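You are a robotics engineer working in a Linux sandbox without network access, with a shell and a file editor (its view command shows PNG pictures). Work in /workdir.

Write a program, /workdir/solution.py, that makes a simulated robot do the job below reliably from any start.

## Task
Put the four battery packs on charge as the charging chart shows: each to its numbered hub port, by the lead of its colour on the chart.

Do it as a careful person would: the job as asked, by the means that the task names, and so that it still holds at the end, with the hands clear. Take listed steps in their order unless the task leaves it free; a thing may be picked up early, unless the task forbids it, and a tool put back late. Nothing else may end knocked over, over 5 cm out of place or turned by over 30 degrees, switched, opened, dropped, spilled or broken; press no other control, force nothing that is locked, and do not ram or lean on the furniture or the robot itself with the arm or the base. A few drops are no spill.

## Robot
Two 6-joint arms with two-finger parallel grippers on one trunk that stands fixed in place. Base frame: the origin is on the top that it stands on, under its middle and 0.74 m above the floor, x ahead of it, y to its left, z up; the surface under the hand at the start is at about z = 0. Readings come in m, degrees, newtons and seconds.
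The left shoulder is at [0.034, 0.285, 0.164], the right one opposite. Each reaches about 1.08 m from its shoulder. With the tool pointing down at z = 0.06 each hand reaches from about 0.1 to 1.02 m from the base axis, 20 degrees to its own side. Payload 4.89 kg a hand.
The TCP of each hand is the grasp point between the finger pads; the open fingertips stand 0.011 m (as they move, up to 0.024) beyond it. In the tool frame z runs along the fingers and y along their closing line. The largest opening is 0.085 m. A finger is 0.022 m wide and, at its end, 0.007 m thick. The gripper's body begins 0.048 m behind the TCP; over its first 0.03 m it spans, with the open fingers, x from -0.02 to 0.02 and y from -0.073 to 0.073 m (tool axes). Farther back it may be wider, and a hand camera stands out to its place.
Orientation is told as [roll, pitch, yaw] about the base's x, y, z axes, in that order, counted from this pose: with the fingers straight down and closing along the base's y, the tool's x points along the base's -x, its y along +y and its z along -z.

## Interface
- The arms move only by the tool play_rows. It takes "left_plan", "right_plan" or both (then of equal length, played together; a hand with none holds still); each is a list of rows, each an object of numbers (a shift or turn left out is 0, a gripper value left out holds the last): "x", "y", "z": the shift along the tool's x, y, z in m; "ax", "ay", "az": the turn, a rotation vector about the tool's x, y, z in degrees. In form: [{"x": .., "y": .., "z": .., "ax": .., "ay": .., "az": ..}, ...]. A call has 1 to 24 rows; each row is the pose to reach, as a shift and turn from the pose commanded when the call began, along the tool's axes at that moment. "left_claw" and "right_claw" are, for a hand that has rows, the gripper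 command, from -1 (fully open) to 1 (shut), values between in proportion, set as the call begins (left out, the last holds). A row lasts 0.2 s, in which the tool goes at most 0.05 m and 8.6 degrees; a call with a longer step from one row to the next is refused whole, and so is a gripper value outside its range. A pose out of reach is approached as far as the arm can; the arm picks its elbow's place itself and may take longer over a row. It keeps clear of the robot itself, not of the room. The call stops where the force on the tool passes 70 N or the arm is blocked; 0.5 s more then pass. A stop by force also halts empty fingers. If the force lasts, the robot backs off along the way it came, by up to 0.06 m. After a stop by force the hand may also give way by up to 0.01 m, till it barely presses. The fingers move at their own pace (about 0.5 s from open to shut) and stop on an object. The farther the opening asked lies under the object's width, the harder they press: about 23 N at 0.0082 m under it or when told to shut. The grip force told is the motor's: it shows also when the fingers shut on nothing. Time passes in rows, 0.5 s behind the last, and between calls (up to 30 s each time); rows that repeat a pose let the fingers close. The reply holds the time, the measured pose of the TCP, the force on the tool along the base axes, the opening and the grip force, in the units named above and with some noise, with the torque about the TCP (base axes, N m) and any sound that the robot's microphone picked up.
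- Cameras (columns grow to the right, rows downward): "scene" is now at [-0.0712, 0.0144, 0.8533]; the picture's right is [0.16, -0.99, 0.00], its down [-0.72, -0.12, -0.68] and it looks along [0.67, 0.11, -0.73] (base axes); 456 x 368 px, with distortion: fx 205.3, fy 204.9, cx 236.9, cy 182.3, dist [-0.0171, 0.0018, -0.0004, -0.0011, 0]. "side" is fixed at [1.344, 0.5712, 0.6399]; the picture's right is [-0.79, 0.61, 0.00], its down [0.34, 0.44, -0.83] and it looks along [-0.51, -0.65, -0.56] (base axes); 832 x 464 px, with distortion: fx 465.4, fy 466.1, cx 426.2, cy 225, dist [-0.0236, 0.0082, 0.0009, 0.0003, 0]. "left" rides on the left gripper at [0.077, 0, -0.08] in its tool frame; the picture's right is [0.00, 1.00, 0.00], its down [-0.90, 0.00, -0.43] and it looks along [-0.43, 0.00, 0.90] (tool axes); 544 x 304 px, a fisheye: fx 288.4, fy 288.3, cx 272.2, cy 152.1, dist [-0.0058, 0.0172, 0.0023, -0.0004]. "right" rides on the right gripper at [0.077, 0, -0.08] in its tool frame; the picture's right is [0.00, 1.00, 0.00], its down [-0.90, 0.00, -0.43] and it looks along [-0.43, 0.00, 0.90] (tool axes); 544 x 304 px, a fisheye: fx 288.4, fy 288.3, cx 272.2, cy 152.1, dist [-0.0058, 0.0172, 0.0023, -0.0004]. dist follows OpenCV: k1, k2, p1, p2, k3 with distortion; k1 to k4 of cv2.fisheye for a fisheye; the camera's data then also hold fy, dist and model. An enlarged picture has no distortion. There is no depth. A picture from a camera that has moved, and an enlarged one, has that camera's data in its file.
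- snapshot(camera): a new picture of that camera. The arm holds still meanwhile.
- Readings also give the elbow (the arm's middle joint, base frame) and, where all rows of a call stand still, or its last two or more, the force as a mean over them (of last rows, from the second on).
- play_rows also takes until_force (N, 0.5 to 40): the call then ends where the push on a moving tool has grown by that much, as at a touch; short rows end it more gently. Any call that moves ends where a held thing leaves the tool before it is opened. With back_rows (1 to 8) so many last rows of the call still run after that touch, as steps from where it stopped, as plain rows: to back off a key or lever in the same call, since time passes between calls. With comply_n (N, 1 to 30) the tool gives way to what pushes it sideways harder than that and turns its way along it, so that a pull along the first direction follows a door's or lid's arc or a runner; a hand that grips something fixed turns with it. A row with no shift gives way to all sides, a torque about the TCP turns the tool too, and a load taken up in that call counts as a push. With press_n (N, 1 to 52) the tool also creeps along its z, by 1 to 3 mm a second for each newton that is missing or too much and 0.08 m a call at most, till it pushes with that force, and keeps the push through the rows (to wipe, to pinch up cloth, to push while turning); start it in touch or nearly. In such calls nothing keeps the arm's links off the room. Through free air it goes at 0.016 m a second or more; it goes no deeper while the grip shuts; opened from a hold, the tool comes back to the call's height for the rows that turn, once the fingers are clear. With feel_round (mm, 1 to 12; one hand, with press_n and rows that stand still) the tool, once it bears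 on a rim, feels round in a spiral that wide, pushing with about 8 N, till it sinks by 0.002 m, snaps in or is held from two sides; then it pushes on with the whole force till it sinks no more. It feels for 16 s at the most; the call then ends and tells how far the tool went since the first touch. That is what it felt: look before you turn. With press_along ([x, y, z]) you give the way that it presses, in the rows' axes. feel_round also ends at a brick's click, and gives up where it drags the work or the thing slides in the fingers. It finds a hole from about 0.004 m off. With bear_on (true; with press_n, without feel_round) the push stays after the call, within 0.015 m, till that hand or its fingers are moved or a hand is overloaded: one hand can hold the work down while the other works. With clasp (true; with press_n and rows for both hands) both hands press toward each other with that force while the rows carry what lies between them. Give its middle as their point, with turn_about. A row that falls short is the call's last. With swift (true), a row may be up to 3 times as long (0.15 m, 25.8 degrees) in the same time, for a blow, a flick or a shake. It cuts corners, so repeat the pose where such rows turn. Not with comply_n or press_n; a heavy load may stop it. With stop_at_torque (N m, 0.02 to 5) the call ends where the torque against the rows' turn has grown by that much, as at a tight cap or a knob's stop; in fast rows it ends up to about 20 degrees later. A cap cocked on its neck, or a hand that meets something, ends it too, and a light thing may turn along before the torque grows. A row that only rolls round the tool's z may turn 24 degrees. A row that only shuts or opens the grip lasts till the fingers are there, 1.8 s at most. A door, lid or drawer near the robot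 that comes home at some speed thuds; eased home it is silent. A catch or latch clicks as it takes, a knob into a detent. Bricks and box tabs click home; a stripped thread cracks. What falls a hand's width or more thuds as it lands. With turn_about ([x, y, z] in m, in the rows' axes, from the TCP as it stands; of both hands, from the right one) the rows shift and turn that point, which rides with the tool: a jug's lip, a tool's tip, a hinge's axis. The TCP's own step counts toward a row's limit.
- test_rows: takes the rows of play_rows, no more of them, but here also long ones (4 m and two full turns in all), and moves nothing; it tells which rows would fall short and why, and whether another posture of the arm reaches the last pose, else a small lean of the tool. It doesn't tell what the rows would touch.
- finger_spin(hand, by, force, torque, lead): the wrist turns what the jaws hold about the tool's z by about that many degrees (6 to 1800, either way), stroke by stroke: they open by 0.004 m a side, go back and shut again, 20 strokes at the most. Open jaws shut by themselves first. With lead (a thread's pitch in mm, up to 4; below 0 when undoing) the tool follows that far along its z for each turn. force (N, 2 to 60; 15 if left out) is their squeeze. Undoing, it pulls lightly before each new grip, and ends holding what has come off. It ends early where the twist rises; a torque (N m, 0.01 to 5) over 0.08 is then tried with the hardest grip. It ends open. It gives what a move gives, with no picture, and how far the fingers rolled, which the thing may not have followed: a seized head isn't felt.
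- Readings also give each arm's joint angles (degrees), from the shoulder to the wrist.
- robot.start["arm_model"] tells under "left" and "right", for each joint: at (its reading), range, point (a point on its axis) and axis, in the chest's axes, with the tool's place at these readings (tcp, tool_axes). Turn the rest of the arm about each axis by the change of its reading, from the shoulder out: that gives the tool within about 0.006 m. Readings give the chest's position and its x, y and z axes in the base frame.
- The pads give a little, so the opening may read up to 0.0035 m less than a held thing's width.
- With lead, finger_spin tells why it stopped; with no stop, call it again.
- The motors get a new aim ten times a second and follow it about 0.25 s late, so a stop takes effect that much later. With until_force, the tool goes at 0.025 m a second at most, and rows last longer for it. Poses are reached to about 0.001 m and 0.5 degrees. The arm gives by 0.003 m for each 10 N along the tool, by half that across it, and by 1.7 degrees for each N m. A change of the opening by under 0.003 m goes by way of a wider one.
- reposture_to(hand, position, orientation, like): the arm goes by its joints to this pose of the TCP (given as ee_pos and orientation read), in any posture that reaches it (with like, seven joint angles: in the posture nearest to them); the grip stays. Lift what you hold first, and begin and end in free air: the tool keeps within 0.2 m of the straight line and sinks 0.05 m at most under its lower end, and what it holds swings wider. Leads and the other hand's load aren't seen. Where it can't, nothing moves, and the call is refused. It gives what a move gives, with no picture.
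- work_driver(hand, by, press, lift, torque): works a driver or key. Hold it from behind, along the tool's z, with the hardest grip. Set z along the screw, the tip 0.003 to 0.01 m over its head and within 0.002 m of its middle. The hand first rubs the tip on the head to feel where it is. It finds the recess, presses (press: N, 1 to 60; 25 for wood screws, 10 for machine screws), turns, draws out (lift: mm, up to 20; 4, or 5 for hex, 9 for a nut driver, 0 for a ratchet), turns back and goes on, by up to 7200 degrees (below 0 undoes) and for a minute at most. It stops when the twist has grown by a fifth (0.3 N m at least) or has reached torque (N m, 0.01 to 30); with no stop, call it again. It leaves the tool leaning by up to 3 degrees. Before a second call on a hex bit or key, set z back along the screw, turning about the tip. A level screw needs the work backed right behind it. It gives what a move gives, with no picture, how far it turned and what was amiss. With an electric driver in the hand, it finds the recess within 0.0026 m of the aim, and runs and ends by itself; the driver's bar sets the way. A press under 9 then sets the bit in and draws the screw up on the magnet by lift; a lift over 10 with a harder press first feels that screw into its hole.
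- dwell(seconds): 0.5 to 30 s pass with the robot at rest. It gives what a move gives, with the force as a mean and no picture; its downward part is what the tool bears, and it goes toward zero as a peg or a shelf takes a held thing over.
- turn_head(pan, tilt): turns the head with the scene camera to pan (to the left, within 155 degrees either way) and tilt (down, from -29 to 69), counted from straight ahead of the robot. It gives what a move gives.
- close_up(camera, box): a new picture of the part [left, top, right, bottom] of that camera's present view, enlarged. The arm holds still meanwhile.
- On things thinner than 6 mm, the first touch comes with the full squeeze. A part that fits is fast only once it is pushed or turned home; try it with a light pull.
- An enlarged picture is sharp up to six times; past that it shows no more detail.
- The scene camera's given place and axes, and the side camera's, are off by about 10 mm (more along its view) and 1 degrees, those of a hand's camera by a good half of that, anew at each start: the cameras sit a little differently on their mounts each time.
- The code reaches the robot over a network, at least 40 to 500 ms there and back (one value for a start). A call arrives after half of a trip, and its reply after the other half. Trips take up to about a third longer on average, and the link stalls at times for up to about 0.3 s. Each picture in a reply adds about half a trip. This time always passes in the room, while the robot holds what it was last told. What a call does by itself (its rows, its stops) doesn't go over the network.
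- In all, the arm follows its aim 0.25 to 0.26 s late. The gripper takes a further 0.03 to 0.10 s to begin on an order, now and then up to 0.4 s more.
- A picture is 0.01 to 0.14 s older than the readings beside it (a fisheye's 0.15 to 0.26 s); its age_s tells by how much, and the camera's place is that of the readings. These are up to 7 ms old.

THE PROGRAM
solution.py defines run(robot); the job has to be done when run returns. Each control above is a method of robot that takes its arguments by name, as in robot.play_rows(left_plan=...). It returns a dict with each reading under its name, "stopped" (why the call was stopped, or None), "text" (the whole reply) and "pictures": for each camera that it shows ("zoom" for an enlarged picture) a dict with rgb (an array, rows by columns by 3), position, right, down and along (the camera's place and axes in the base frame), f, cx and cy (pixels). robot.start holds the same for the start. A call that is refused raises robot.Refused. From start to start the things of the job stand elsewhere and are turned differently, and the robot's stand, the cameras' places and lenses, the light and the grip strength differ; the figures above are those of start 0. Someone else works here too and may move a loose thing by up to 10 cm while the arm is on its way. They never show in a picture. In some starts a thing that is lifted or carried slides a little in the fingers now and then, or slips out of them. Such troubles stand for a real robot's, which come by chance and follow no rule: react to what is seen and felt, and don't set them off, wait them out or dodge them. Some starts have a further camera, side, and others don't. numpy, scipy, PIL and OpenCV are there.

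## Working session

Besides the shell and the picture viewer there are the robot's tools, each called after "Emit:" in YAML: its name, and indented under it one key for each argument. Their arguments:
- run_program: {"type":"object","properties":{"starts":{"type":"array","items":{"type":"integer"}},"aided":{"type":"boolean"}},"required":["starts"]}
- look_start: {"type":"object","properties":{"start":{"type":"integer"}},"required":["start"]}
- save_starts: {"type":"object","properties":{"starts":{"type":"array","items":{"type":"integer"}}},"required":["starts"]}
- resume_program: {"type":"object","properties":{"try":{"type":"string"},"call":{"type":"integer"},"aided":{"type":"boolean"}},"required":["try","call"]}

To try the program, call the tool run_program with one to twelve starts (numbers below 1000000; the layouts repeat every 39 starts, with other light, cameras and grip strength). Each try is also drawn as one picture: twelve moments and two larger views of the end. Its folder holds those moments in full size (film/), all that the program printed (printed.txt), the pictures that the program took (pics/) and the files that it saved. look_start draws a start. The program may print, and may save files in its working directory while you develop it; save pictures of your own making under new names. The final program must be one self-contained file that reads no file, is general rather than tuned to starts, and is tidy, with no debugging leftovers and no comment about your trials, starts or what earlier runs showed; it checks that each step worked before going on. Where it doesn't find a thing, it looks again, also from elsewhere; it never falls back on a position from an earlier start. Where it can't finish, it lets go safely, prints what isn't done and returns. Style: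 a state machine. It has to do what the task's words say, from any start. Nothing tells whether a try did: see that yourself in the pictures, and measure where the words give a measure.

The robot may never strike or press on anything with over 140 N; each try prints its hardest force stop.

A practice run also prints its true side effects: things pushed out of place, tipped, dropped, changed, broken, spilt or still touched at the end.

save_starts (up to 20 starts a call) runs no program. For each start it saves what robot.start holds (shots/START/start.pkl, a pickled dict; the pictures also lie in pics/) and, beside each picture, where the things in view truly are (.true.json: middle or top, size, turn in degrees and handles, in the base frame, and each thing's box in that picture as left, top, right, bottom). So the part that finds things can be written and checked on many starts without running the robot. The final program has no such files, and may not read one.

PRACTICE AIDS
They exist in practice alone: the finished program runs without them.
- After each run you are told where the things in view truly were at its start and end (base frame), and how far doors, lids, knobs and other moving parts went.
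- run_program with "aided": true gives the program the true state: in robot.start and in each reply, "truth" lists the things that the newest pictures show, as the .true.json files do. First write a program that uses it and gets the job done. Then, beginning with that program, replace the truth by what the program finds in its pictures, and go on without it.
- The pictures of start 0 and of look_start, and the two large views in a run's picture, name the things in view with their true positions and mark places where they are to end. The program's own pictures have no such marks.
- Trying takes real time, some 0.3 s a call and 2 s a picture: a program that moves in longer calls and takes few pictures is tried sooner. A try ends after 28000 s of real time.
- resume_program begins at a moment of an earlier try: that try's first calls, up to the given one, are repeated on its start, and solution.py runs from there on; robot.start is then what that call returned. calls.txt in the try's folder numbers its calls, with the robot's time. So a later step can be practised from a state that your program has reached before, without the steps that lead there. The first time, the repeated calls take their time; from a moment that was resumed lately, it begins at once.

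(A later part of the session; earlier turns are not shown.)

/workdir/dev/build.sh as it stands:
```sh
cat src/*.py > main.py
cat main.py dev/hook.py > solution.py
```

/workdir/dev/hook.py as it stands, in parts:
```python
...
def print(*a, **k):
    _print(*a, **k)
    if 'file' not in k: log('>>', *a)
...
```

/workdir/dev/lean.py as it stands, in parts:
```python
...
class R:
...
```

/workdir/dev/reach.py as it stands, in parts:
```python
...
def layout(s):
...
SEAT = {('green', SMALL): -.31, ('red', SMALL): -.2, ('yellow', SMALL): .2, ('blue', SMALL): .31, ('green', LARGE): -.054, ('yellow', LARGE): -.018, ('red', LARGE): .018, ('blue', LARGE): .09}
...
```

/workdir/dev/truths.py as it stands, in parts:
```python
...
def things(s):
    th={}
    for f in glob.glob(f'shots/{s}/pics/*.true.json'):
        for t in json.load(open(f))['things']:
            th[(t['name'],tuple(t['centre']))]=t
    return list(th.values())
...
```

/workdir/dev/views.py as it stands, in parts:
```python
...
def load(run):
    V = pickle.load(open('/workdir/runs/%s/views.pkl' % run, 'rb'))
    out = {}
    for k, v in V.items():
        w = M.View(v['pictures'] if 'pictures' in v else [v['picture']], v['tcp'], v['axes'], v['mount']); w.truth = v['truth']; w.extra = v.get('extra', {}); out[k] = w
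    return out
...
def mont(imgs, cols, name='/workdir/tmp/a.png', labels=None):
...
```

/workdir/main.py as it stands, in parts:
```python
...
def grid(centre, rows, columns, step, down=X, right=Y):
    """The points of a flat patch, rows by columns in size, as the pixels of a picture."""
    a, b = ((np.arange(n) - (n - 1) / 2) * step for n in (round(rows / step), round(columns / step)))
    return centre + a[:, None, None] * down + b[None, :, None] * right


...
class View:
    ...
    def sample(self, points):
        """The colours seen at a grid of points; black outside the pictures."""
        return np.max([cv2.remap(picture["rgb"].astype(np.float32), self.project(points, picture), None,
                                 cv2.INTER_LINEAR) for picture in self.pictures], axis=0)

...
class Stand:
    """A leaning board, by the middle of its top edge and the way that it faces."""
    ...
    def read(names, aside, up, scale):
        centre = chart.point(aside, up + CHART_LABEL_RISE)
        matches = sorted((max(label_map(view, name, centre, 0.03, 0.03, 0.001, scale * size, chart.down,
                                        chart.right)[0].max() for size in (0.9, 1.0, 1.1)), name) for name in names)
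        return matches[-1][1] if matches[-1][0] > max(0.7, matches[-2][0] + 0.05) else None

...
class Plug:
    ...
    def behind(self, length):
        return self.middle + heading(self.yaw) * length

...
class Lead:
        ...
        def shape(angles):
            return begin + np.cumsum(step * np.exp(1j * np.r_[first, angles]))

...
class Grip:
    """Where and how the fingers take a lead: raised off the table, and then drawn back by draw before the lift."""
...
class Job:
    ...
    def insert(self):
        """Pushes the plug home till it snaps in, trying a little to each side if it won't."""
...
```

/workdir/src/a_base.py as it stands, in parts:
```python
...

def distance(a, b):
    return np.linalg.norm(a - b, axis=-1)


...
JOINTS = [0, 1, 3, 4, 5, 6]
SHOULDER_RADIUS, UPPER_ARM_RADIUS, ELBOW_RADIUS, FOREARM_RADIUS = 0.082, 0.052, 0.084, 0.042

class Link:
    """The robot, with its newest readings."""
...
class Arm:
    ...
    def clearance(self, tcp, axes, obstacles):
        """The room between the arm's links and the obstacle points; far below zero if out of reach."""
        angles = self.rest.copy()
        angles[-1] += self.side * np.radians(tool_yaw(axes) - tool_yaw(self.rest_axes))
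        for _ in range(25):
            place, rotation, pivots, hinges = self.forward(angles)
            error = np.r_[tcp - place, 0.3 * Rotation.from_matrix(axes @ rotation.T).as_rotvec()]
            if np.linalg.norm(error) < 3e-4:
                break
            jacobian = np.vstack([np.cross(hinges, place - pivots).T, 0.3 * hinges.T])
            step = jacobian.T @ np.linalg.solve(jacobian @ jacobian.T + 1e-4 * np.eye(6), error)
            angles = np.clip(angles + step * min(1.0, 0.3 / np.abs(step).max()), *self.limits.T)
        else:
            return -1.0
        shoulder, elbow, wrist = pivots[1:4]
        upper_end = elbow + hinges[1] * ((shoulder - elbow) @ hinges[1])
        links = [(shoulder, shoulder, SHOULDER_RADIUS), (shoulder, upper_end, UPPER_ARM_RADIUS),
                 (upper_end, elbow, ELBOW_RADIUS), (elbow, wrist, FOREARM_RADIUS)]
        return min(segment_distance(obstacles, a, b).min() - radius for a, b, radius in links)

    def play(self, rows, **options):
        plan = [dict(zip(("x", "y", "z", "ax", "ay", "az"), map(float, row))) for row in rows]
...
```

```bash
cd /workdir && python - <<'E'
s=open('src/a_base.py').read()
s=s.replace("SHOULDER_RADIUS, UPPER_ARM_RADIUS, ELBOW_RADIUS, FOREARM_RADIUS = 0.082, 0.052, 0.084, 0.042",
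"SHOULDER_RADIUS, UPPER_ARM_RADIUS, ELBOW_RADIUS, FOREARM_RADIUS = 0.082, 0.058, 0.087, 0.042\nELBOW_SETBACK, ELBOW_OVERHANG = 0.025, 0.03")
s=s.replace("""        upper_end = elbow + hinges[1] * ((shoulder - elbow) @ hinges[1])
        links = [(shoulder, shoulder, SHOULDER_RADIUS), (shoulder, upper_end, UPPER_ARM_RADIUS),
                 (upper_end, elbow, ELBOW_RADIUS), (elbow, wrist, FOREARM_RADIUS)]
""","""        upper_end = elbow + hinges[1] * ((shoulder - elbow) @ hinges[1])
        back = ELBOW_SETBACK * unit(shoulder - upper_end)
        links = [(shoulder, shoulder, SHOULDER_RADIUS), (shoulder, upper_end, UPPER_ARM_RADIUS),
                 (upper_end + back + ELBOW_OVERHANG * unit(upper_end - elbow), elbow + back, ELBOW_RADIUS),
                 (elbow, wrist, FOREARM_RADIUS)]
""")
s=s.replace("""def distance(a, b):""","""def unit(vector):
    return vector / np.linalg.norm(vector)


def distance(a, b):""")
open('src/a_base.py','w').write(s)
E
sh dev/build.sh; cat > tmp/t_reach.py <<'E'
import sys, json, glob; sys.path.insert(0,'/workdir/dev')
from reach import *
for s in range(39):
    hy, chart, plugs = layout(s); seen = any(t['name'] == 'charging chart' for t in things(s))
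    arms = [Arm(Link(R(s)), n) for n in ('right', 'left')]
    def cl(arm, point, yaw, tilt, up):
        ob = np.vstack([chart.points, Stand(np.array([.28, -.085 * arm.side, .262]), 180.).points])
        g = Grip(point, yaw, tilt, .016); return arm.clearance(g.tcp + up * Z, g.axes, ob)
    for key, p in sorted(plugs.items(), key=lambda kv: SEAT[kv[0]]):
        best = max(min(cl(a, p.behind(p.kind.hold), p.yaw, t, u) for u in (0, .028)) for a in arms for t in (0, 10, 20))
        if best < .012:
            a = max(arms, key=lambda a: cl(a, p.behind(-.012), p.yaw, 20, 0))
            print(s, 'chart' if seen else 'guess', key[0], key[1].name, p.middle[:2], '%.0f' % p.yaw, a.name, ' | '.join(' '.join('%3.0f/%3.0f' % tuple(1000 * cl(a, p.behind(b), p.yaw, t, u) for u in (0, .028)) for t in (0, 10, 20, 28, 36)) for b in (.006, -.012)))
E
python tmp/t_reach.py
```

```text
9 guess red large [ 0.969 -0.292] -40 right -1000/-1000 -39/-33 -15/ -5  -6/  6  -5/  9 | -51/-51 -25/-17  -2/  8   6/ 18   6/ 20
22 chart blue large [ 0.91  -0.018] 34 right -1000/-1000 -62/-56 -11/  0   8/ 21  15/ 30 | -1000/-1000 -31/-22  10/ 21  25/ 39  30/ 45
24 guess red large [ 0.959 -0.304] -34 right -48/-48 -20/-12   4/ 14  13/ 25  14/ 28 | -38/-35  -4/  4  17/ 28  25/ 38  24/ 39
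24 guess blue large [0.882 0.038] 32 left -61/-60 -16/ -8   9/ 16   8/ 16   4/ 13 | -39/-35  -0/  8  13/ 20  12/ 21   8/ 18
38 chart blue large [ 0.899 -0.016] 30 right -1000/-1000 -38/-30   8/ 20  26/ 39  31/ 47 | -68/-1000  -9/  0  28/ 41  42/ 57  46/ 62
```

```bash
cd /workdir && ls shots/0 shots/0/pics; python - <<'E'
import pickle, cv2, numpy as np, sys
sys.path.insert(0,'dev'); from views import mont
ims=[]
for s in range(39):
    st=pickle.load(open('shots/%d/start.pkl'%s,'rb'))
    if 'side' in st['pictures']:
        p=st['pictures']['side']
        for n in ('left','right'):
            P=np.array(st[n+'_ee_pos'])+[-.04,0,.08]; d=P-np.array(p['position']); z=d@np.array(p['along'])
            u=int(p['cx']+p['f']*(d@np.array(p['right']))/z); v=int(p['cy']+p['f']*(d@np.array(p['down']))/z); h=int(.14*p['f']/z)
            if v-h>0 and u-h>0 and u+h<p['rgb'].shape[1] and v+h<p['rgb'].shape[0] and h>60: ims.append(cv2.resize(p['rgb'][v-h:v+h,u-h:u+h],(350,350),interpolation=cv2.INTER_CUBIC))
print(len(ims)); mont(ims[:8],4)
E
```

```text
shots/0:
pics
start.pkl

shots/0/pics:
000_left.json
000_left.png
000_left.true.json
000_right.json
000_right.png
000_right.true.json
000_scene.json
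000_scene.png
000_scene.true.json
000_side.json
000_side.png
000_side.true.json
20
```

View /workdir/tmp/a.png

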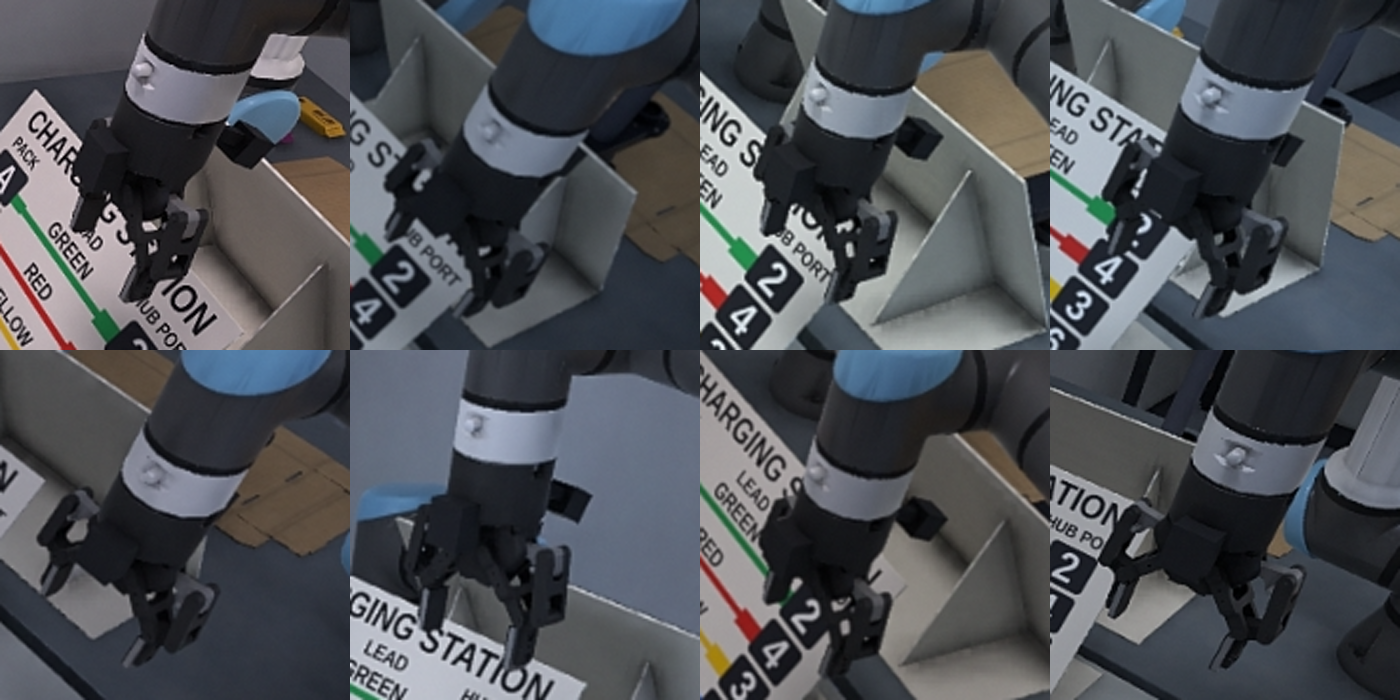

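```bash
cd /workdir && cat dev/film.py; grep -v "socket\|push\|check_cross" runs/016_start38/log.txt | cut -c1-250 | sed -n '8,140p' | grep -v "lift\|carry\|insert\|release\|gap 0\|snap"
```

```text
"""film.py RUN [RUN..]: the overviews from above, with the traced lines. LAST=1: only the last of each run."""
import os; from views import *
from main import *
ims = []; lab = []
for run in sys.argv[1:]:
    V = load(run); ks = [k for k in V if 'overview' in k]
    lo, hi = map(int, os.environ.get('R', '0,9999').split(','))
    ks = [k for k in ks if lo <= int(k.split('_')[0]) <= hi]
    for k in ks[-1:] if os.environ.get('LAST') else ks:
        v = V[k]; P = grid(np.array([.895, -.04, .0045]), .37, 1.0, .001); im = np.ascontiguousarray(v.sample(P).astype(np.uint8))
        for c, line in v.extra.items():
            for p in np.int32(((line - P[0, 0]) / .001)[:, 1::-1]): cv2.circle(im, tuple(map(int, p)), 1, (0, 0, 0), -1)
        s = float(os.environ.get('S', .6)); ims.append(cv2.resize(im, None, fx=s, fy=s, interpolation=cv2.INTER_AREA)); lab.append(run[4:] + ' ' + k[:4])
mont(ims, int(os.environ.get('C', 3)), labels=lab)
       [ 0.7099 -0.0501  0.06  ] -0.0914418932195893 [ 0.0046 -0.0013  0.0042 -0.0054 -0.0008 -0.0072] {'A': array([ 0.6953, -0.3601]), 'B': array([ 0.6953, -0.2499]), 'C': array([0.6954, 0.1501]), 'D': array([0.6954, 0.2597])}
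[63 t=142] make_room right
       Stand(top=array([0.2768, 0.0776, 0.262 ]), yaw=np.float64(183.0))
[82 t=180] overview right
      loose ['bL 0.899 -0.015 30 m0.91', 'bS 0.836 0.091 30 m0.87', 'gL 0.821 -0.053 17 m0.88', 'gS 0.856 -0.172 17 m0.90', 'yL 0.838 0.202 15 m0.86', 'yS 0.802 0.321 14 m0.84'] latched [] cpu 2.8
[99 t=201] choose right
      W 0 course 3.9 gSr gLr bLr(3.0) bSl yLl ySl W 0 -> inspect gS False cpu 8.5
[99 t=201] inspect right
      gS [ 0.8555 -0.1723  0.0045] yaw 16.9 m0.90 true [ 0.8565 -0.1721  0.004 ] yaw 17 tilt 90 z [0.0, 0.009] | grip back 0.004 yaw 17 tilt 10 w 0.013 raised 0.001 draw 0.000 direct
[102 t=213] grasp right
[121 t=245] overview right
      loose ['bL 0.900 -0.015 30 m0.91', 'bS 0.836 0.091 30 m0.88', 'gL 0.817 -0.059 -46 m0.88', 'yL 0.838 0.202 15 m0.86', 'yS 0.802 0.321 14 m0.84'] latched ['gS'] cpu 0.9
[126 t=250] choose right
      W 0 course 4.0 gLr bLr(3.0) bSl yLl ySl W 0 -> inspect bL [ 0.8699 -0.045   0.0045] cpu 6.5
[126 t=250] inspect right
      bL [ 0.8996 -0.0152  0.0045] yaw 30.2 m0.89 true [ 0.8996 -0.0156  0.005 ] yaw 30 tilt 90 z [0.0, 0.009] | grip back 0.006 yaw 30 tilt 20 w 0.016 raised 0.001 draw 0.000 shift to [ 0.8699 -0.0452  0.0045]
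[129 t=262] grasp right
[139 t=287] lay_down right
[145 t=298] overview right
      loose ['bL 0.870 -0.044 8 m0.89', 'bS 0.836 0.091 21 m0.86', 'gL 0.817 -0.059 -45 m0.89', 'yL 0.838 0.202 15 m0.86', 'yS 0.802 0.321 14 m0.84'] latched ['gS'] cpu 0.9
[150 t=303] choose right
      W 0 course 1.3 bLr gLr yLl bSl ySl W 0 -> inspect bL False cpu 0.6
[150 t=303] inspect right
      bL [ 0.8695 -0.0444  0.0045] yaw 8.1 m0.92 true [ 0.8697 -0.0449  0.005 ] yaw 8 tilt 90 z [0.0, 0.009] | grip back 0.006 yaw 8 tilt 10 w 0.016 raised 0.001 draw 0.000 direct
[153 t=309] grasp right
[172 t=339] overview right
      loose ['bS 0.836 0.091 20 m0.86', 'gL 0.818 -0.059 -45 m0.88', 'yL 0.838 0.202 15 m0.86', 'yS 0.802 0.321 14 m0.84'] latched ['bL', 'gS'] cpu 0.7
[177 t=344] choose right
      W 0 course 1.1 gLr bSl yLl ySl W 0 -> inspect gL False cpu 0.4
[177 t=344] inspect right
      gL [ 0.8167 -0.0583  0.0045] yaw -44.4 m0.89 true [ 0.8165 -0.0595  0.005 ] yaw -45 tilt 90 z [0.0, 0.009] | grip back 0.006 yaw -44 tilt 10 w 0.016 raised 0.001 draw 0.000 direct
[180 t=350] grasp right
[198 t=380] overview right
      loose ['bS 0.835 0.091 21 m0.86', 'yL 0.838 0.202 15 m0.86', 'yS 0.802 0.321 14 m0.84'] latched ['bL', 'gL', 'gS'] cpu 0.6
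[203 t=385] choose right
      W 0 course 0.6 bSl yLl ySl W 0 -> make_room None False cpu 0.3
[204 t=390] make_room left
       Stand(top=array([ 0.2782, -0.083 ,  0.262 ]), yaw=np.float64(184.0))
[223 t=429] overview left
      loose ['bS 0.837 0.091 22 m0.88', 'yL 0.839 0.201 15 m0.87', 'yS 0.804 0.320 15 m0.83', 'rL 0.794 -0.376 -25 m0.74', 'rS 0.793 -0.376 -25 m0.74'] latched ['bL', 'gL', 'gS'] cpu 1.4
[232 t=440] choose left
      W 0 course 7.8 bSl yLl ySl rSr(6.0) rLr W 0 -> inspect bS False cpu 0.9
[232 t=440] inspect left
      bS [0.8363 0.0909 0.0045] yaw 21.5 m0.90 true [0.8365 0.0908 0.004 ] yaw 22 tilt 90 z [0.0, 0.009] | grip back 0.004 yaw 21 tilt 10 w 0.013 raised 0.001 draw 0.000 direct
[235 t=446] grasp left
[253 t=477] overview left
      loose ['yL 0.839 0.201 16 m0.87', 'yS 0.804 0.320 15 m0.82', 'rL 0.793 -0.377 -25 m0.74', 'rS 0.794 -0.377 -25 m0.74'] latched ['bL', 'bS', 'gL', 'gS'] cpu 1.7
[262 t=488] choose left
      W 0 course 7.6 yLl ySl rSr(6.0) rLr W 0 -> inspect yL False cpu 1.1
[262 t=488] inspect left
      yL [0.8391 0.2004 0.0045] yaw 15.8 m0.91 true [0.8387 0.2002 0.005 ] yaw 16 tilt 90 z [0.0, 0.009] | grip back 0.006 yaw 16 tilt 10 w 0.016 raised 0.001 draw 0.000 direct
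[265 t=495] grasp left
[284 t=529] overview left
      loose ['yS 0.801 0.302 -71 m0.87', 'rL 0.793 -0.376 -25 m0.74', 'rS 0.794 -0.376 -25 m0.74'] latched ['bL', 'bS', 'gL', 'gS', 'yL'] cpu 1.4
[293 t=538] choose left
      W 0 course 8.0 ySl rSr(6.0) rLr W 0 -> inspect yS False cpu 0.5
[293 t=538] inspect left
      yS [0.8002 0.3024 0.0045] yaw -69.3 m0.89 true [0.7998 0.3015 0.004 ] yaw -69 tilt 90 z [0.0, 0.009] | grip back 0.004 yaw -69 tilt 10 w 0.013 raised 0.001 draw 0.000 direct
[296 t=545] grasp left
[315 t=578] overview left
      loose ['rL 0.794 -0.376 -25 m0.74', 'rS 0.794 -0.376 -25 m0.74'] latched ['bL', 'bS', 'gL', 'gS', 'yL', 'yS'] cpu 1.1
[324 t=586] choose left
      W 0 course 6.9 rSr(6.0) rLr W 0 -> make_room None False cpu 0.4
[325 t=592] make_room right
       Stand(top=array([0.2761, 0.0842, 0.262 ]), yaw=np.float64(183.5))
[344 t=630] overview right
      loose ['rL 0.794 -0.376 -25 m0.74', 'rS 0.794 -0.376 -25 m0.74'] latched ['bL', 'bS', 'gL', 'gS', 'yL', 'yS'] cpu 1.6
[361 t=649] choose right
      W 0 course 6.9 rSr(6.0) rLr W 0 -> inspect rS False cpu 7.6
[361 t=649] inspect right
      rL [ 0.7937 -0.3768  0.0045] yaw -22.8 m0.91 true [ 0.7937 -0.3773  0.005 ] yaw -23 tilt 90 z [0.0, 0.009] | grip back 0.006 yaw -23 tilt 10 w 0.016 raised 0.001 draw 0.000 direct
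[364 t=662] grasp right
[385 t=698] overview right
      loose ['rS 0.792 -0.340 80 m0.74'] latched ['bL', 'bS', 'gL', 'gS', 'rL', 'yL', 'yS'] cpu 2.4
[402 t=718] choose right
      W 0 course 4.5 rSr(3.0) W 0 -> inspect rS False cpu 3.3
[402 t=718] inspect right
>> inspect: the small red plug is not where it was seen
[408 t=731] recover right
[408 t=731] overview right
      loose ['rS 0.792 -0.340 80 m0.74'] latched ['bL', 'bS', 'gL', 'gS', 'rL', 'yL', 'yS'] cpu 1.6
[425 t=752] choose right
      W 0 course 4.5 rSr(3.0) W 0 -> inspect rS False cpu 1.9
[425 t=752] inspect right
>> inspect: the small red plug is not where it was seen
[431 t=763] recover right
[431 t=763] overview right
```

```bash
cd /workdir && R=0,430 C=3 python dev/film.py 016_start38
```

```text
(no output)
```

View /workdir/tmp/a.png

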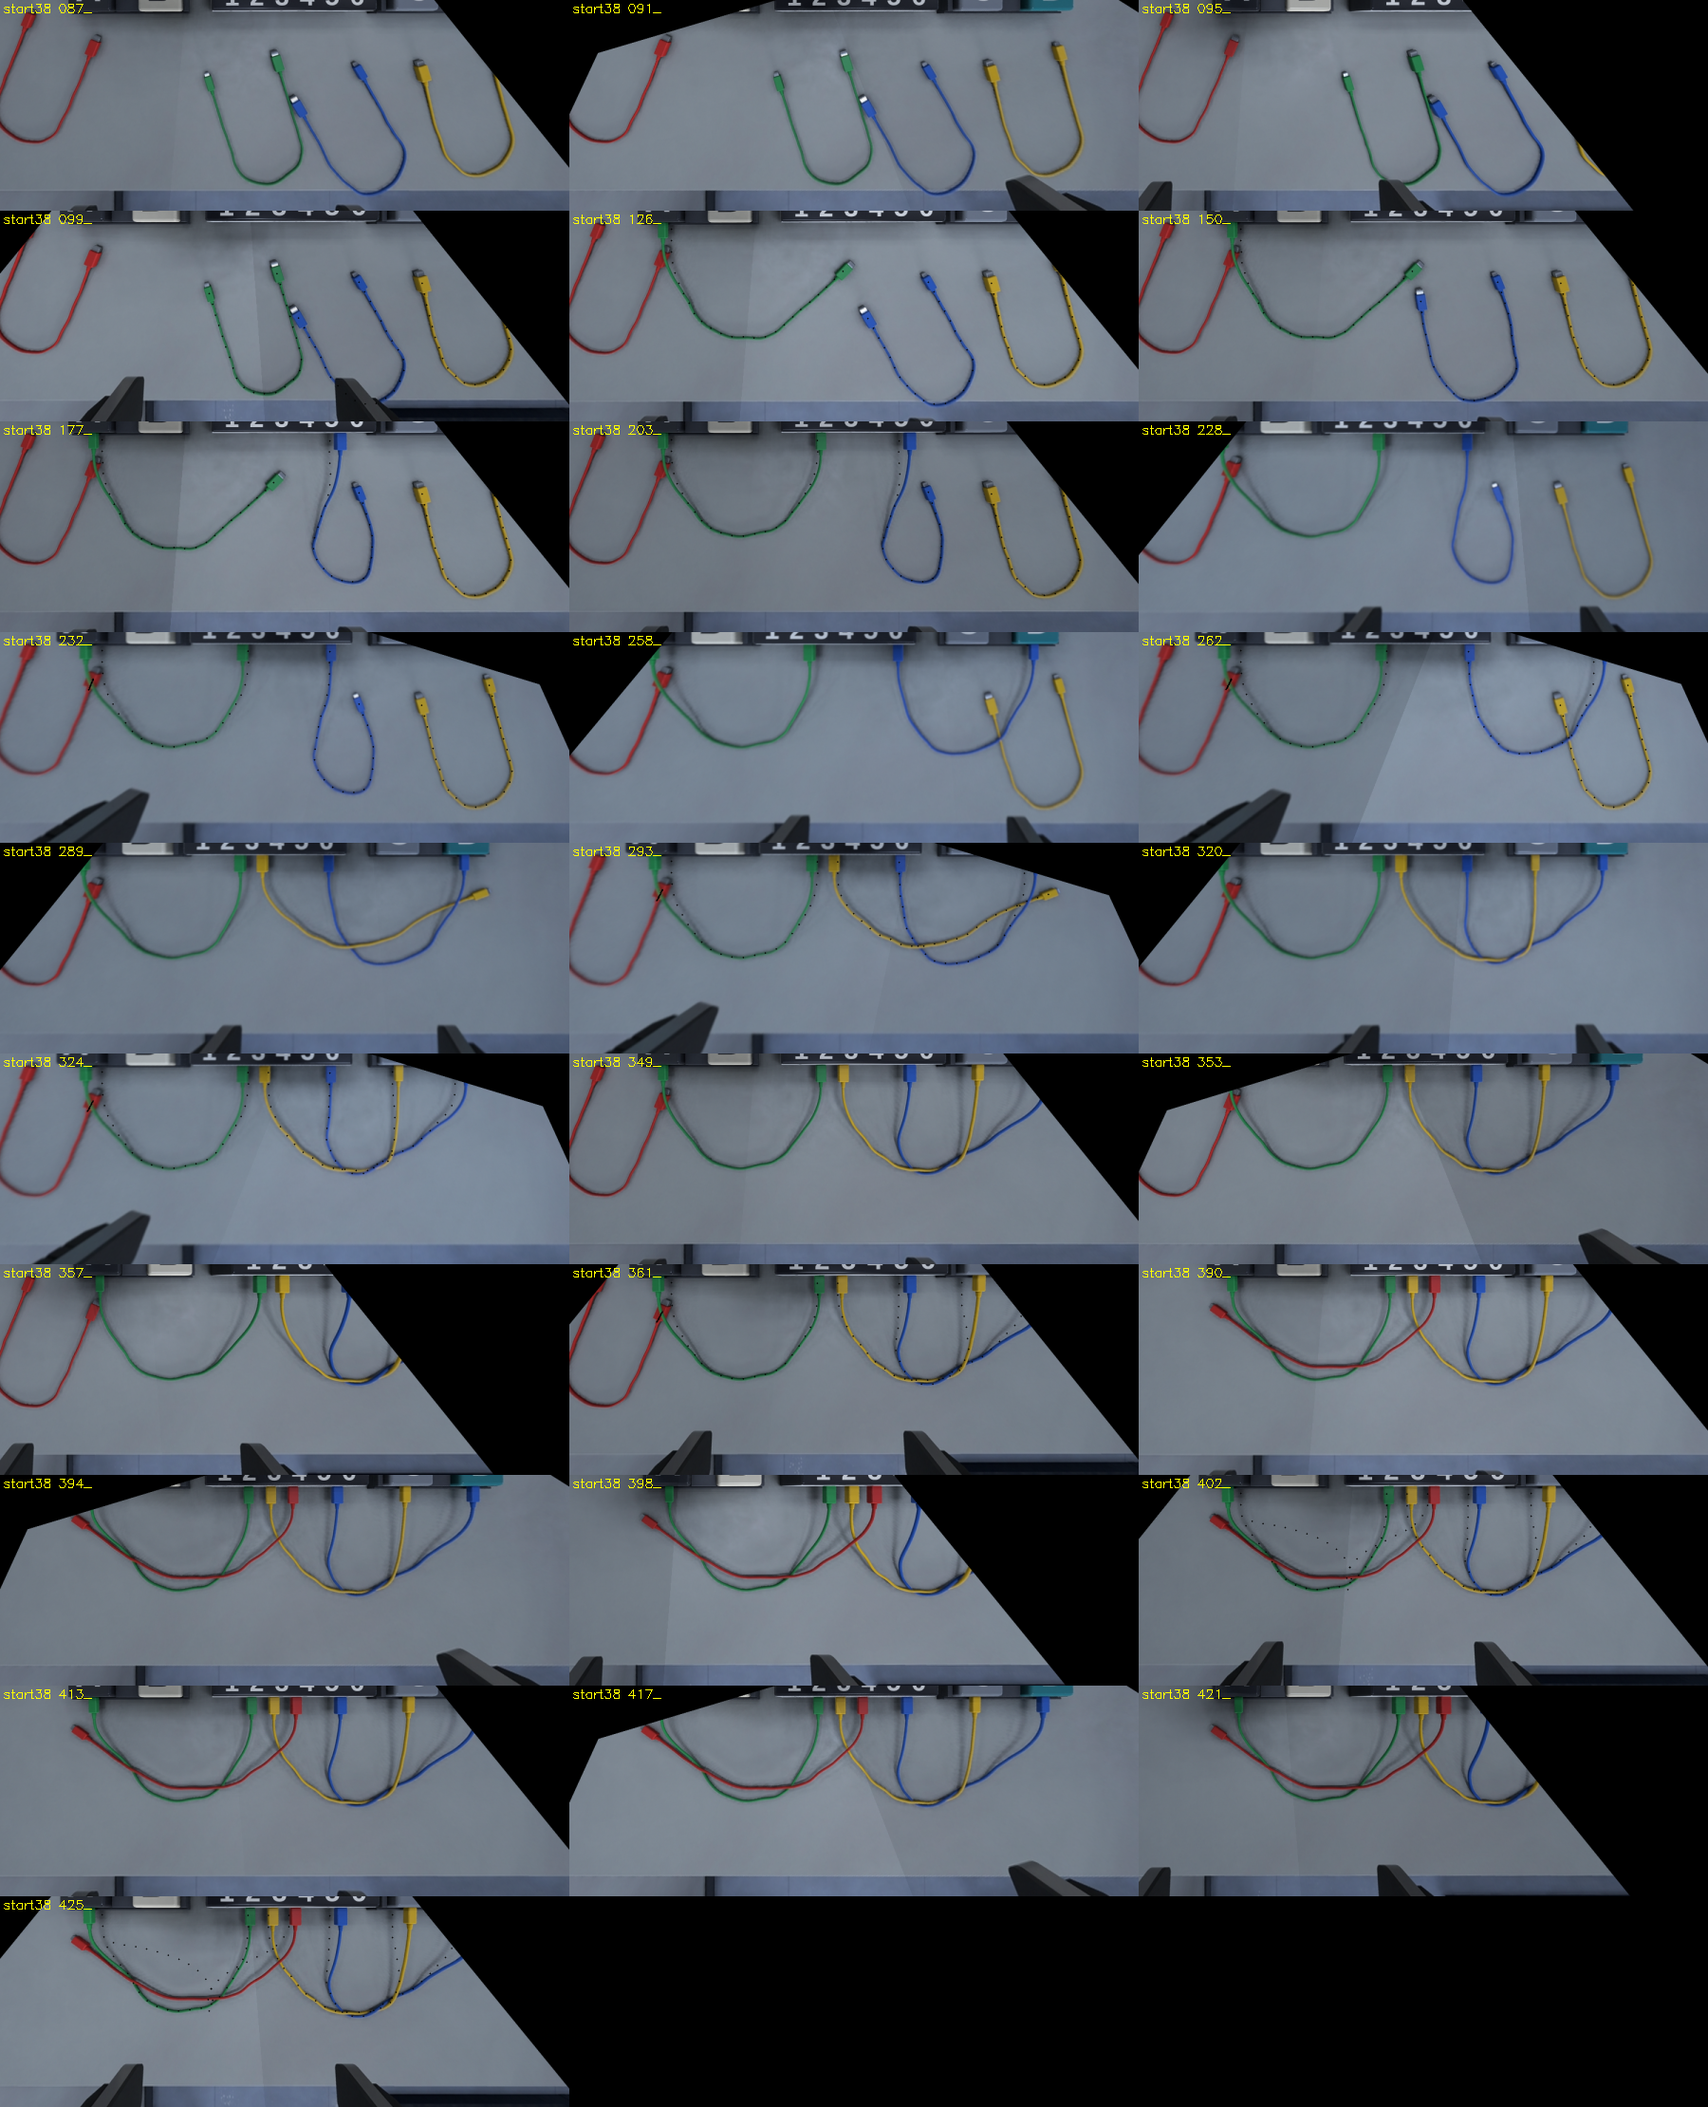

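```bash
cd /workdir && grep -v "socket\|push\|check_cross" runs/016_start14/log.txt | cut -c1-230 | sed -n '10,150p' | grep -v "lift\|carry\|insert\|release\|gap 0\|snap\|\] grasp\|\] inspect\|\] choose\|lay_down\|Stand\|leant" | head -70; R=0,490 C=3 S=.55 python dev/film.py 016_start14
```

```text
[82 t=153] overview right
      loose ['bL 0.819 -0.124 -18 m0.91', 'bS 0.854 -0.002 -18 m0.86', 'gL 0.842 -0.048 14 m0.87', 'gS 0.873 -0.168 19 m0.90', 'rL 0.798 -0.354 2 m0.86', 'rS 0.799 -0.477 1 m0.85', 'yL 0.827 0.254 6 m0.87', 'yS 0.812 0.377 5 m0.83
      uppermost 94 [ 0.9316 -0.0276  0.0045] ('green', 'blue') -1
      uppermost 97 [ 1.0303 -0.1221  0.0045] ('green', 'blue') -1
      uppermost 100 [ 0.9132 -0.1544  0.0045] ('green', 'blue') 1
      W 1.0 course 11.2 rSr gLr ySl yLl(0.9) bSl bLr(1.1) rLr gSr W 2.0 -> inspect gL [ 0.8099 -0.1684  0.0045] cpu 43.6
      gL [ 0.8414 -0.0489  0.0045] yaw 14.0 m0.90 true [ 0.8417 -0.0488  0.005 ] yaw 14 tilt 90 z [0.0, 0.009] | grip back 0.006 yaw 14 tilt 0 w 0.016 raised 0.001 draw 0.000 shift to [ 0.8099 -0.1689  0.0045]
[119 t=236] overview right
      loose ['bL 0.819 -0.124 -18 m0.91', 'bS 0.853 -0.003 -19 m0.86', 'gL 0.811 -0.170 27 m0.92', 'gS 0.873 -0.169 16 m0.90', 'rL 0.798 -0.355 2 m0.87', 'rS 0.799 -0.478 0 m0.85', 'yL 0.827 0.254 6 m0.87', 'yS 0.812 0.377 5 m0.83
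      uppermost 127 [ 0.867  -0.1396  0.0045] ('green', 'blue') 1
      uppermost 130 [ 0.8719 -0.1411  0.0045] ('green', 'blue') 1
      uppermost 133 [ 0.8809 -0.1441  0.0045] ('green', 'blue') 1
      uppermost 136 [ 0.8873 -0.1464  0.0045] ('green', 'blue') 1
      W 0.0 course 7.3 rSr ySl yLl(0.9) bSl bLr rLr gSr(3.0) gLr W 0.0 -> inspect rS False cpu 10.2
      rS [ 0.7989 -0.4783  0.0045] yaw 0.9 m0.91 true [ 0.7995 -0.479   0.004 ] yaw 1 tilt 90 z [0.0, 0.009] | grip back 0.004 yaw 1 tilt 10 w 0.013 raised 0.001 draw 0.000 direct
[156 t=288] overview right
      loose ['bL 0.819 -0.124 -18 m0.91', 'bS 0.853 -0.002 -19 m0.86', 'gL 0.810 -0.169 27 m0.91', 'gS 0.873 -0.168 16 m0.90', 'rL 0.797 -0.347 50 m0.87', 'yL 0.827 0.254 6 m0.87', 'yS 0.812 0.377 5 m0.83'] latched ['rS'] cpu 1.1
      uppermost 164 [ 0.868  -0.1396  0.0045] ('green', 'blue') 1
      uppermost 167 [ 0.873  -0.1413  0.0045] ('green', 'blue') 1
      uppermost 170 [ 0.8784 -0.1431  0.0045] ('green', 'blue') 1
      uppermost 173 [ 0.8908 -0.1472  0.0045] ('green', 'blue') 1
      W 0.0 course 7.8 ySl yLl(0.9) bSl bLr gLr(3.0) rLr(0.7) gSr W 0.0 -> make_room None False cpu 8.1
[174 t=313] make_room left
[193 t=346] overview left
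      loose ['bL 0.819 -0.124 -17 m0.87', 'bS 0.853 -0.002 -18 m0.90', 'gL 0.810 -0.170 25 m0.87', 'gS 0.873 -0.169 15 m0.83', 'rL 0.797 -0.347 49 m0.88', 'yL 0.827 0.253 6 m0.86', 'yS 0.811 0.375 5 m0.82'] latched ['rS'] cpu 1.2
      W 0 course 8.0 ySl yLl(1.1) bSl bLr gLr(3.0) rLr(1.4) gSr W 0 -> inspect yS False cpu 1.0
      yS [0.8118 0.3759 0.0045] yaw 6.6 m0.92 true [0.8125 0.3749 0.004 ] yaw 7 tilt 90 z [0.0, 0.009] | grip back 0.004 yaw 7 tilt 10 w 0.013 raised 0.001 draw 0.000 direct
[218 t=383] overview left
      loose ['bL 0.819 -0.123 -18 m0.87', 'bS 0.853 -0.002 -18 m0.90', 'gL 0.810 -0.170 25 m0.87', 'gS 0.873 -0.169 17 m0.83', 'rL 0.797 -0.347 49 m0.88', 'yL 0.821 0.239 -66 m0.89'] latched ['rS', 'yS'] cpu 1.6
      W 0 course 10.9 bSl yLl(4.1) bLr gLr(2.7) rLr(1.3) gSr W 0 -> inspect yL [0.8399 0.2695 0.0045] cpu 4.2
      yL [0.82   0.2394 0.0045] yaw -64.7 m0.90 true [0.8203 0.2383 0.005 ] yaw -64 tilt 90 z [0.0, 0.009] | grip back 0.006 yaw -65 tilt 0 w 0.016 raised 0.001 draw 0.000 shift to [0.8399 0.2694 0.0045]
[243 t=424] overview left
      loose ['bL 0.819 -0.124 -16 m0.88', 'bS 0.853 -0.002 -18 m0.90', 'gL 0.811 -0.171 26 m0.87', 'gS 0.873 -0.169 16 m0.83', 'rL 0.798 -0.348 49 m0.87', 'yL 0.847 0.269 -63 m0.88'] latched ['rS', 'yS'] cpu 1.8
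      W 0 course 6.9 bSl yLl bLr gLr(3.0) rLr(1.3) gSr W 0 -> inspect bS False cpu 1.6
      bS [ 0.8522 -0.0024  0.0045] yaw -17.8 m0.89 true [ 0.8525 -0.0028  0.004 ] yaw -18 tilt 90 z [0.0, 0.009] | grip back 0.004 yaw -18 tilt 10 w 0.013 raised 0.001 draw 0.000 direct
[270 t=462] overview left
      loose ['bL 0.816 -0.129 57 m0.88', 'gL 0.837 -0.151 89 m0.88', 'gS 0.857 -0.090 79 m0.86', 'rL 0.797 -0.347 49 m0.87', 'yL 0.847 0.269 -64 m0.88'] latched ['bS', 'rS', 'yS'] cpu 1.4
[276 t=470] recover left
[276 t=470] overview left
>> overview: the left arm met something
[278 t=473] recover left
[278 t=473] overview left
      loose ['bL 0.816 -0.130 57 m0.89', 'gL 0.836 -0.151 89 m0.87', 'gS 0.857 -0.091 78 m0.86', 'rL 0.797 -0.348 48 m0.87', 'yL 0.846 0.269 -64 m0.88'] latched ['bS', 'rS', 'yS'] cpu 1.4
      uppermost 286 [ 0.8372 -0.0979  0.0045] ('green', 'blue') 1
      uppermost 289 [ 0.845  -0.0854  0.0045] ('green', 'blue') -1
      W -2.0 course 13.3 yLl gLr(3.0) bLr(0.3) gSr(3.0) rLr(4.3) W 0.0 -> inspect yL False cpu 1.0
      yL [0.8466 0.2696 0.0045] yaw -63.4 m0.90 true [0.8463 0.2683 0.005 ] yaw -63 tilt 90 z [0.0, 0.009] | grip back 0.006 yaw -63 tilt 10 w 0.016 raised 0.001 draw 0.000 direct
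[312 t=518] overview left
      loose ['bL 0.813 -0.131 56 m0.89', 'gL 0.836 -0.150 91 m0.88', 'gS 0.855 -0.095 76 m0.85', 'rL 0.797 -0.347 48 m0.88'] latched ['bS', 'rS', 'yL', 'yS'] cpu 1.2
      uppermost 320 [ 0.8336 -0.1012  0.0045] ('green', 'blue') 1
      uppermost 323 [ 0.8414 -0.0899  0.0045] ('green', 'blue') -1
      W -2.0 course 12.3 gLr(3.1) bLr(0.4) gSr(2.8) rLr(4.5) W 0.0 -> make_room None False cpu 0.8
[325 t=533] make_room right
[344 t=566] overview right
      loose ['bL 0.813 -0.131 56 m0.89', 'gL 0.836 -0.151 90 m0.92', 'gS 0.855 -0.095 74 m0.87', 'rL 0.797 -0.346 49 m0.87'] latched ['bS', 'rS', 'yL', 'yS'] cpu 1.3
      uppermost 352 [ 0.8338 -0.1008  0.0045] ('green', 'blue') 1
      uppermost 355 [ 0.8399 -0.0921  0.0045] ('green', 'blue') -1
      W -2.0 course 11.3 gLr(3.0) bLr(0.4) gSr(2.6) rLr(3.7) W 0.0 -> inspect rL [ 0.8099 -0.4065  0.0045] cpu 15.2
      rL [ 0.796  -0.347   0.0045] yaw 48.1 m0.89 true [ 0.7965 -0.3464  0.005 ] yaw 48 tilt 90 z [0.0, 0.009] | grip back 0.006 yaw 48 tilt 0 w 0.016 raised 0.001 draw 0.000 shift to [ 0.8099 -0.407   0.0045]
[373 t=625] overview right
      loose ['bL 0.813 -0.131 56 m0.89', 'gL 0.836 -0.151 90 m0.90', 'gS 0.854 -0.095 74 m0.88', 'rL 0.806 -0.403 57 m0.87'] latched ['bS', 'rS', 'yL', 'yS'] cpu 1.5
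      uppermost 381 [ 0.8338 -0.1009  0.0045] ('green', 'blue') 1
      uppermost 384 [ 0.8399 -0.0921  0.0045] ('green', 'blue') -1
      W -2.0 course 7.8 gLr(3.0) bLr(0.4) gSr(2.6) rLr W 0.0 -> inspect gL False cpu 22.7
      gL [ 0.8358 -0.1509  0.0045] yaw 89.9 m0.91 true [ 0.835  -0.1502  0.006 ] yaw -270 tilt 86 z [-0.001, 0.012] | grip back -0.003 yaw 90 tilt 0 w 0.016 raised 0.001 draw 0.000 shift to [ 0.7799 -0.1809  0.0045]
```

View /workdir/tmp/a.png

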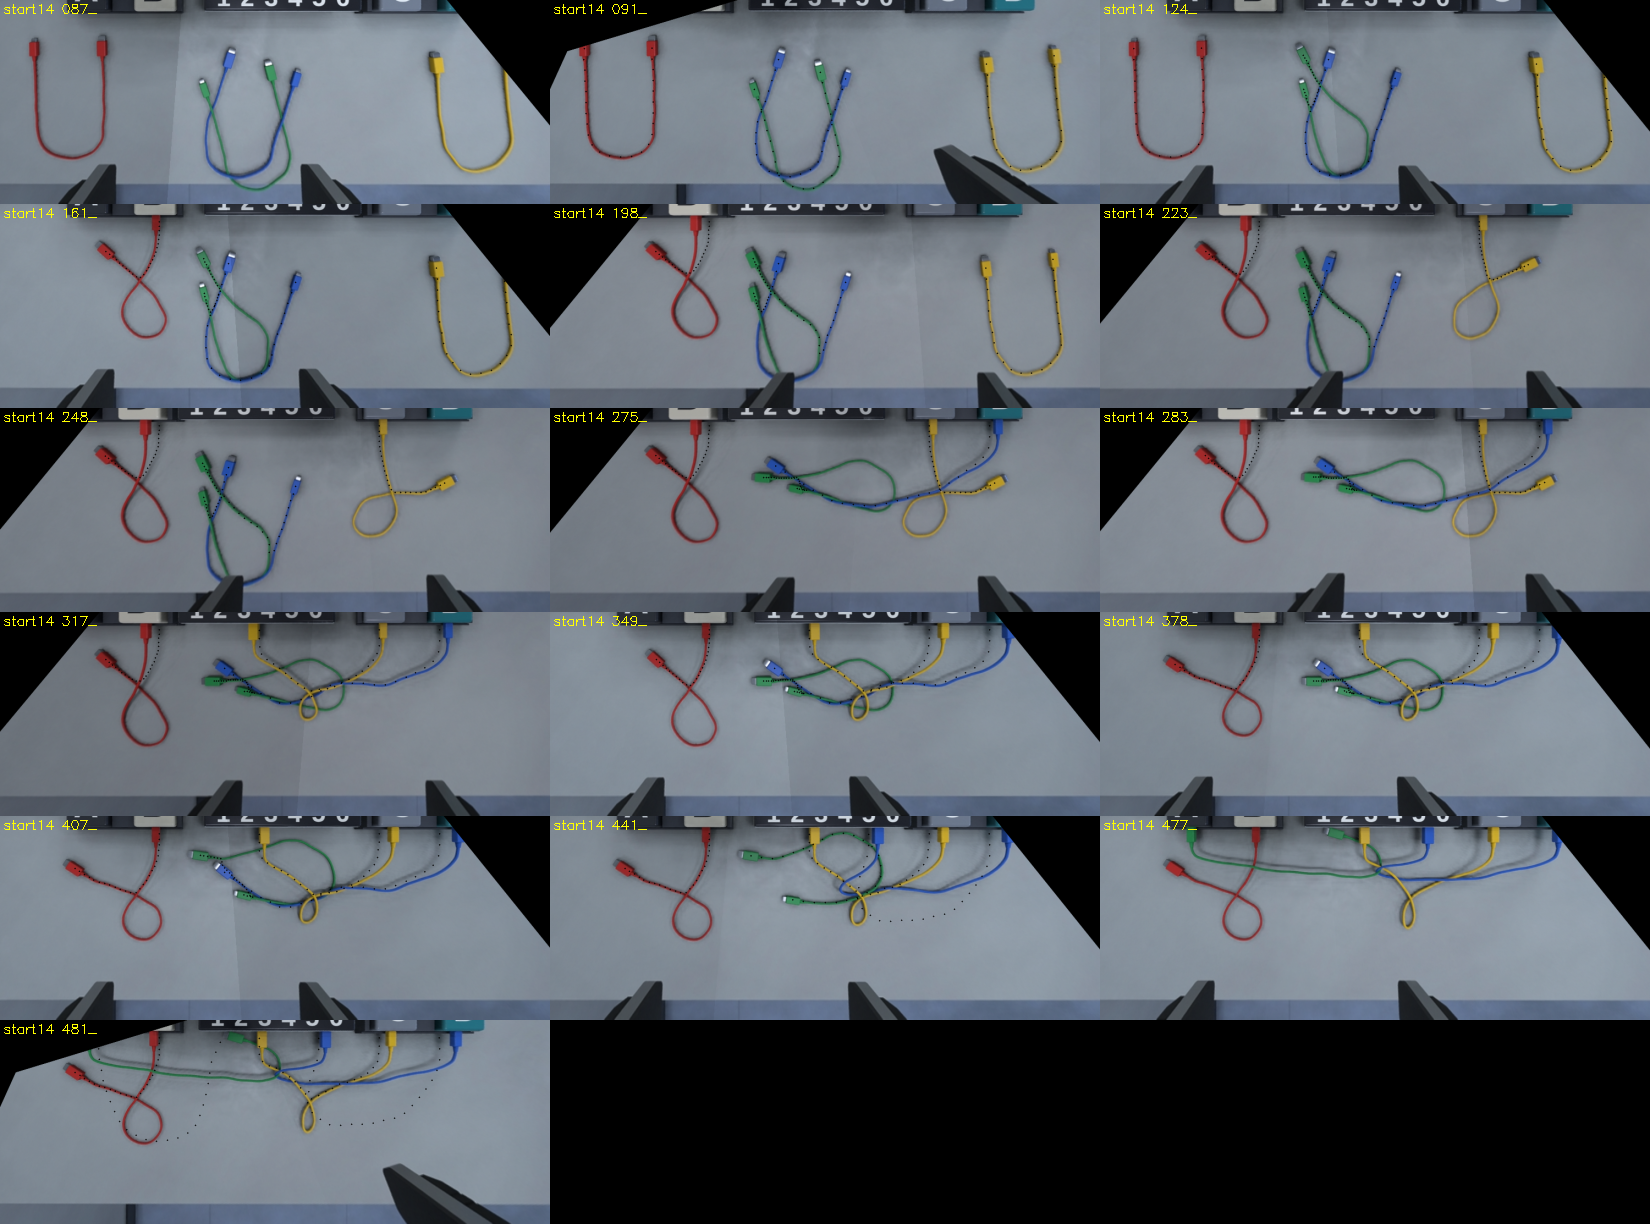

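```bash
cd /workdir && cat > dev/zoom.py <<'E'
"""zoom.py RUN x y rows cols key..: rectified crops"""
from views import *
from main import *
V = load(sys.argv[1]); x, y, r, c = map(float, sys.argv[2:6]); ks = [k for p in sys.argv[6:] for k in V if k.startswith(p)]
import os
mont([V[k].sample(grid(np.array([x, y, .0045]), r, c, float(os.environ.get('STEP', .0005)))) for k in ks], int(os.environ.get('C', 3)), labels=ks)
E
python dev/zoom.py 016_start14 .89 -.06 .34 .3 087 124 275 378 407 441
```

```text
(no output)
```

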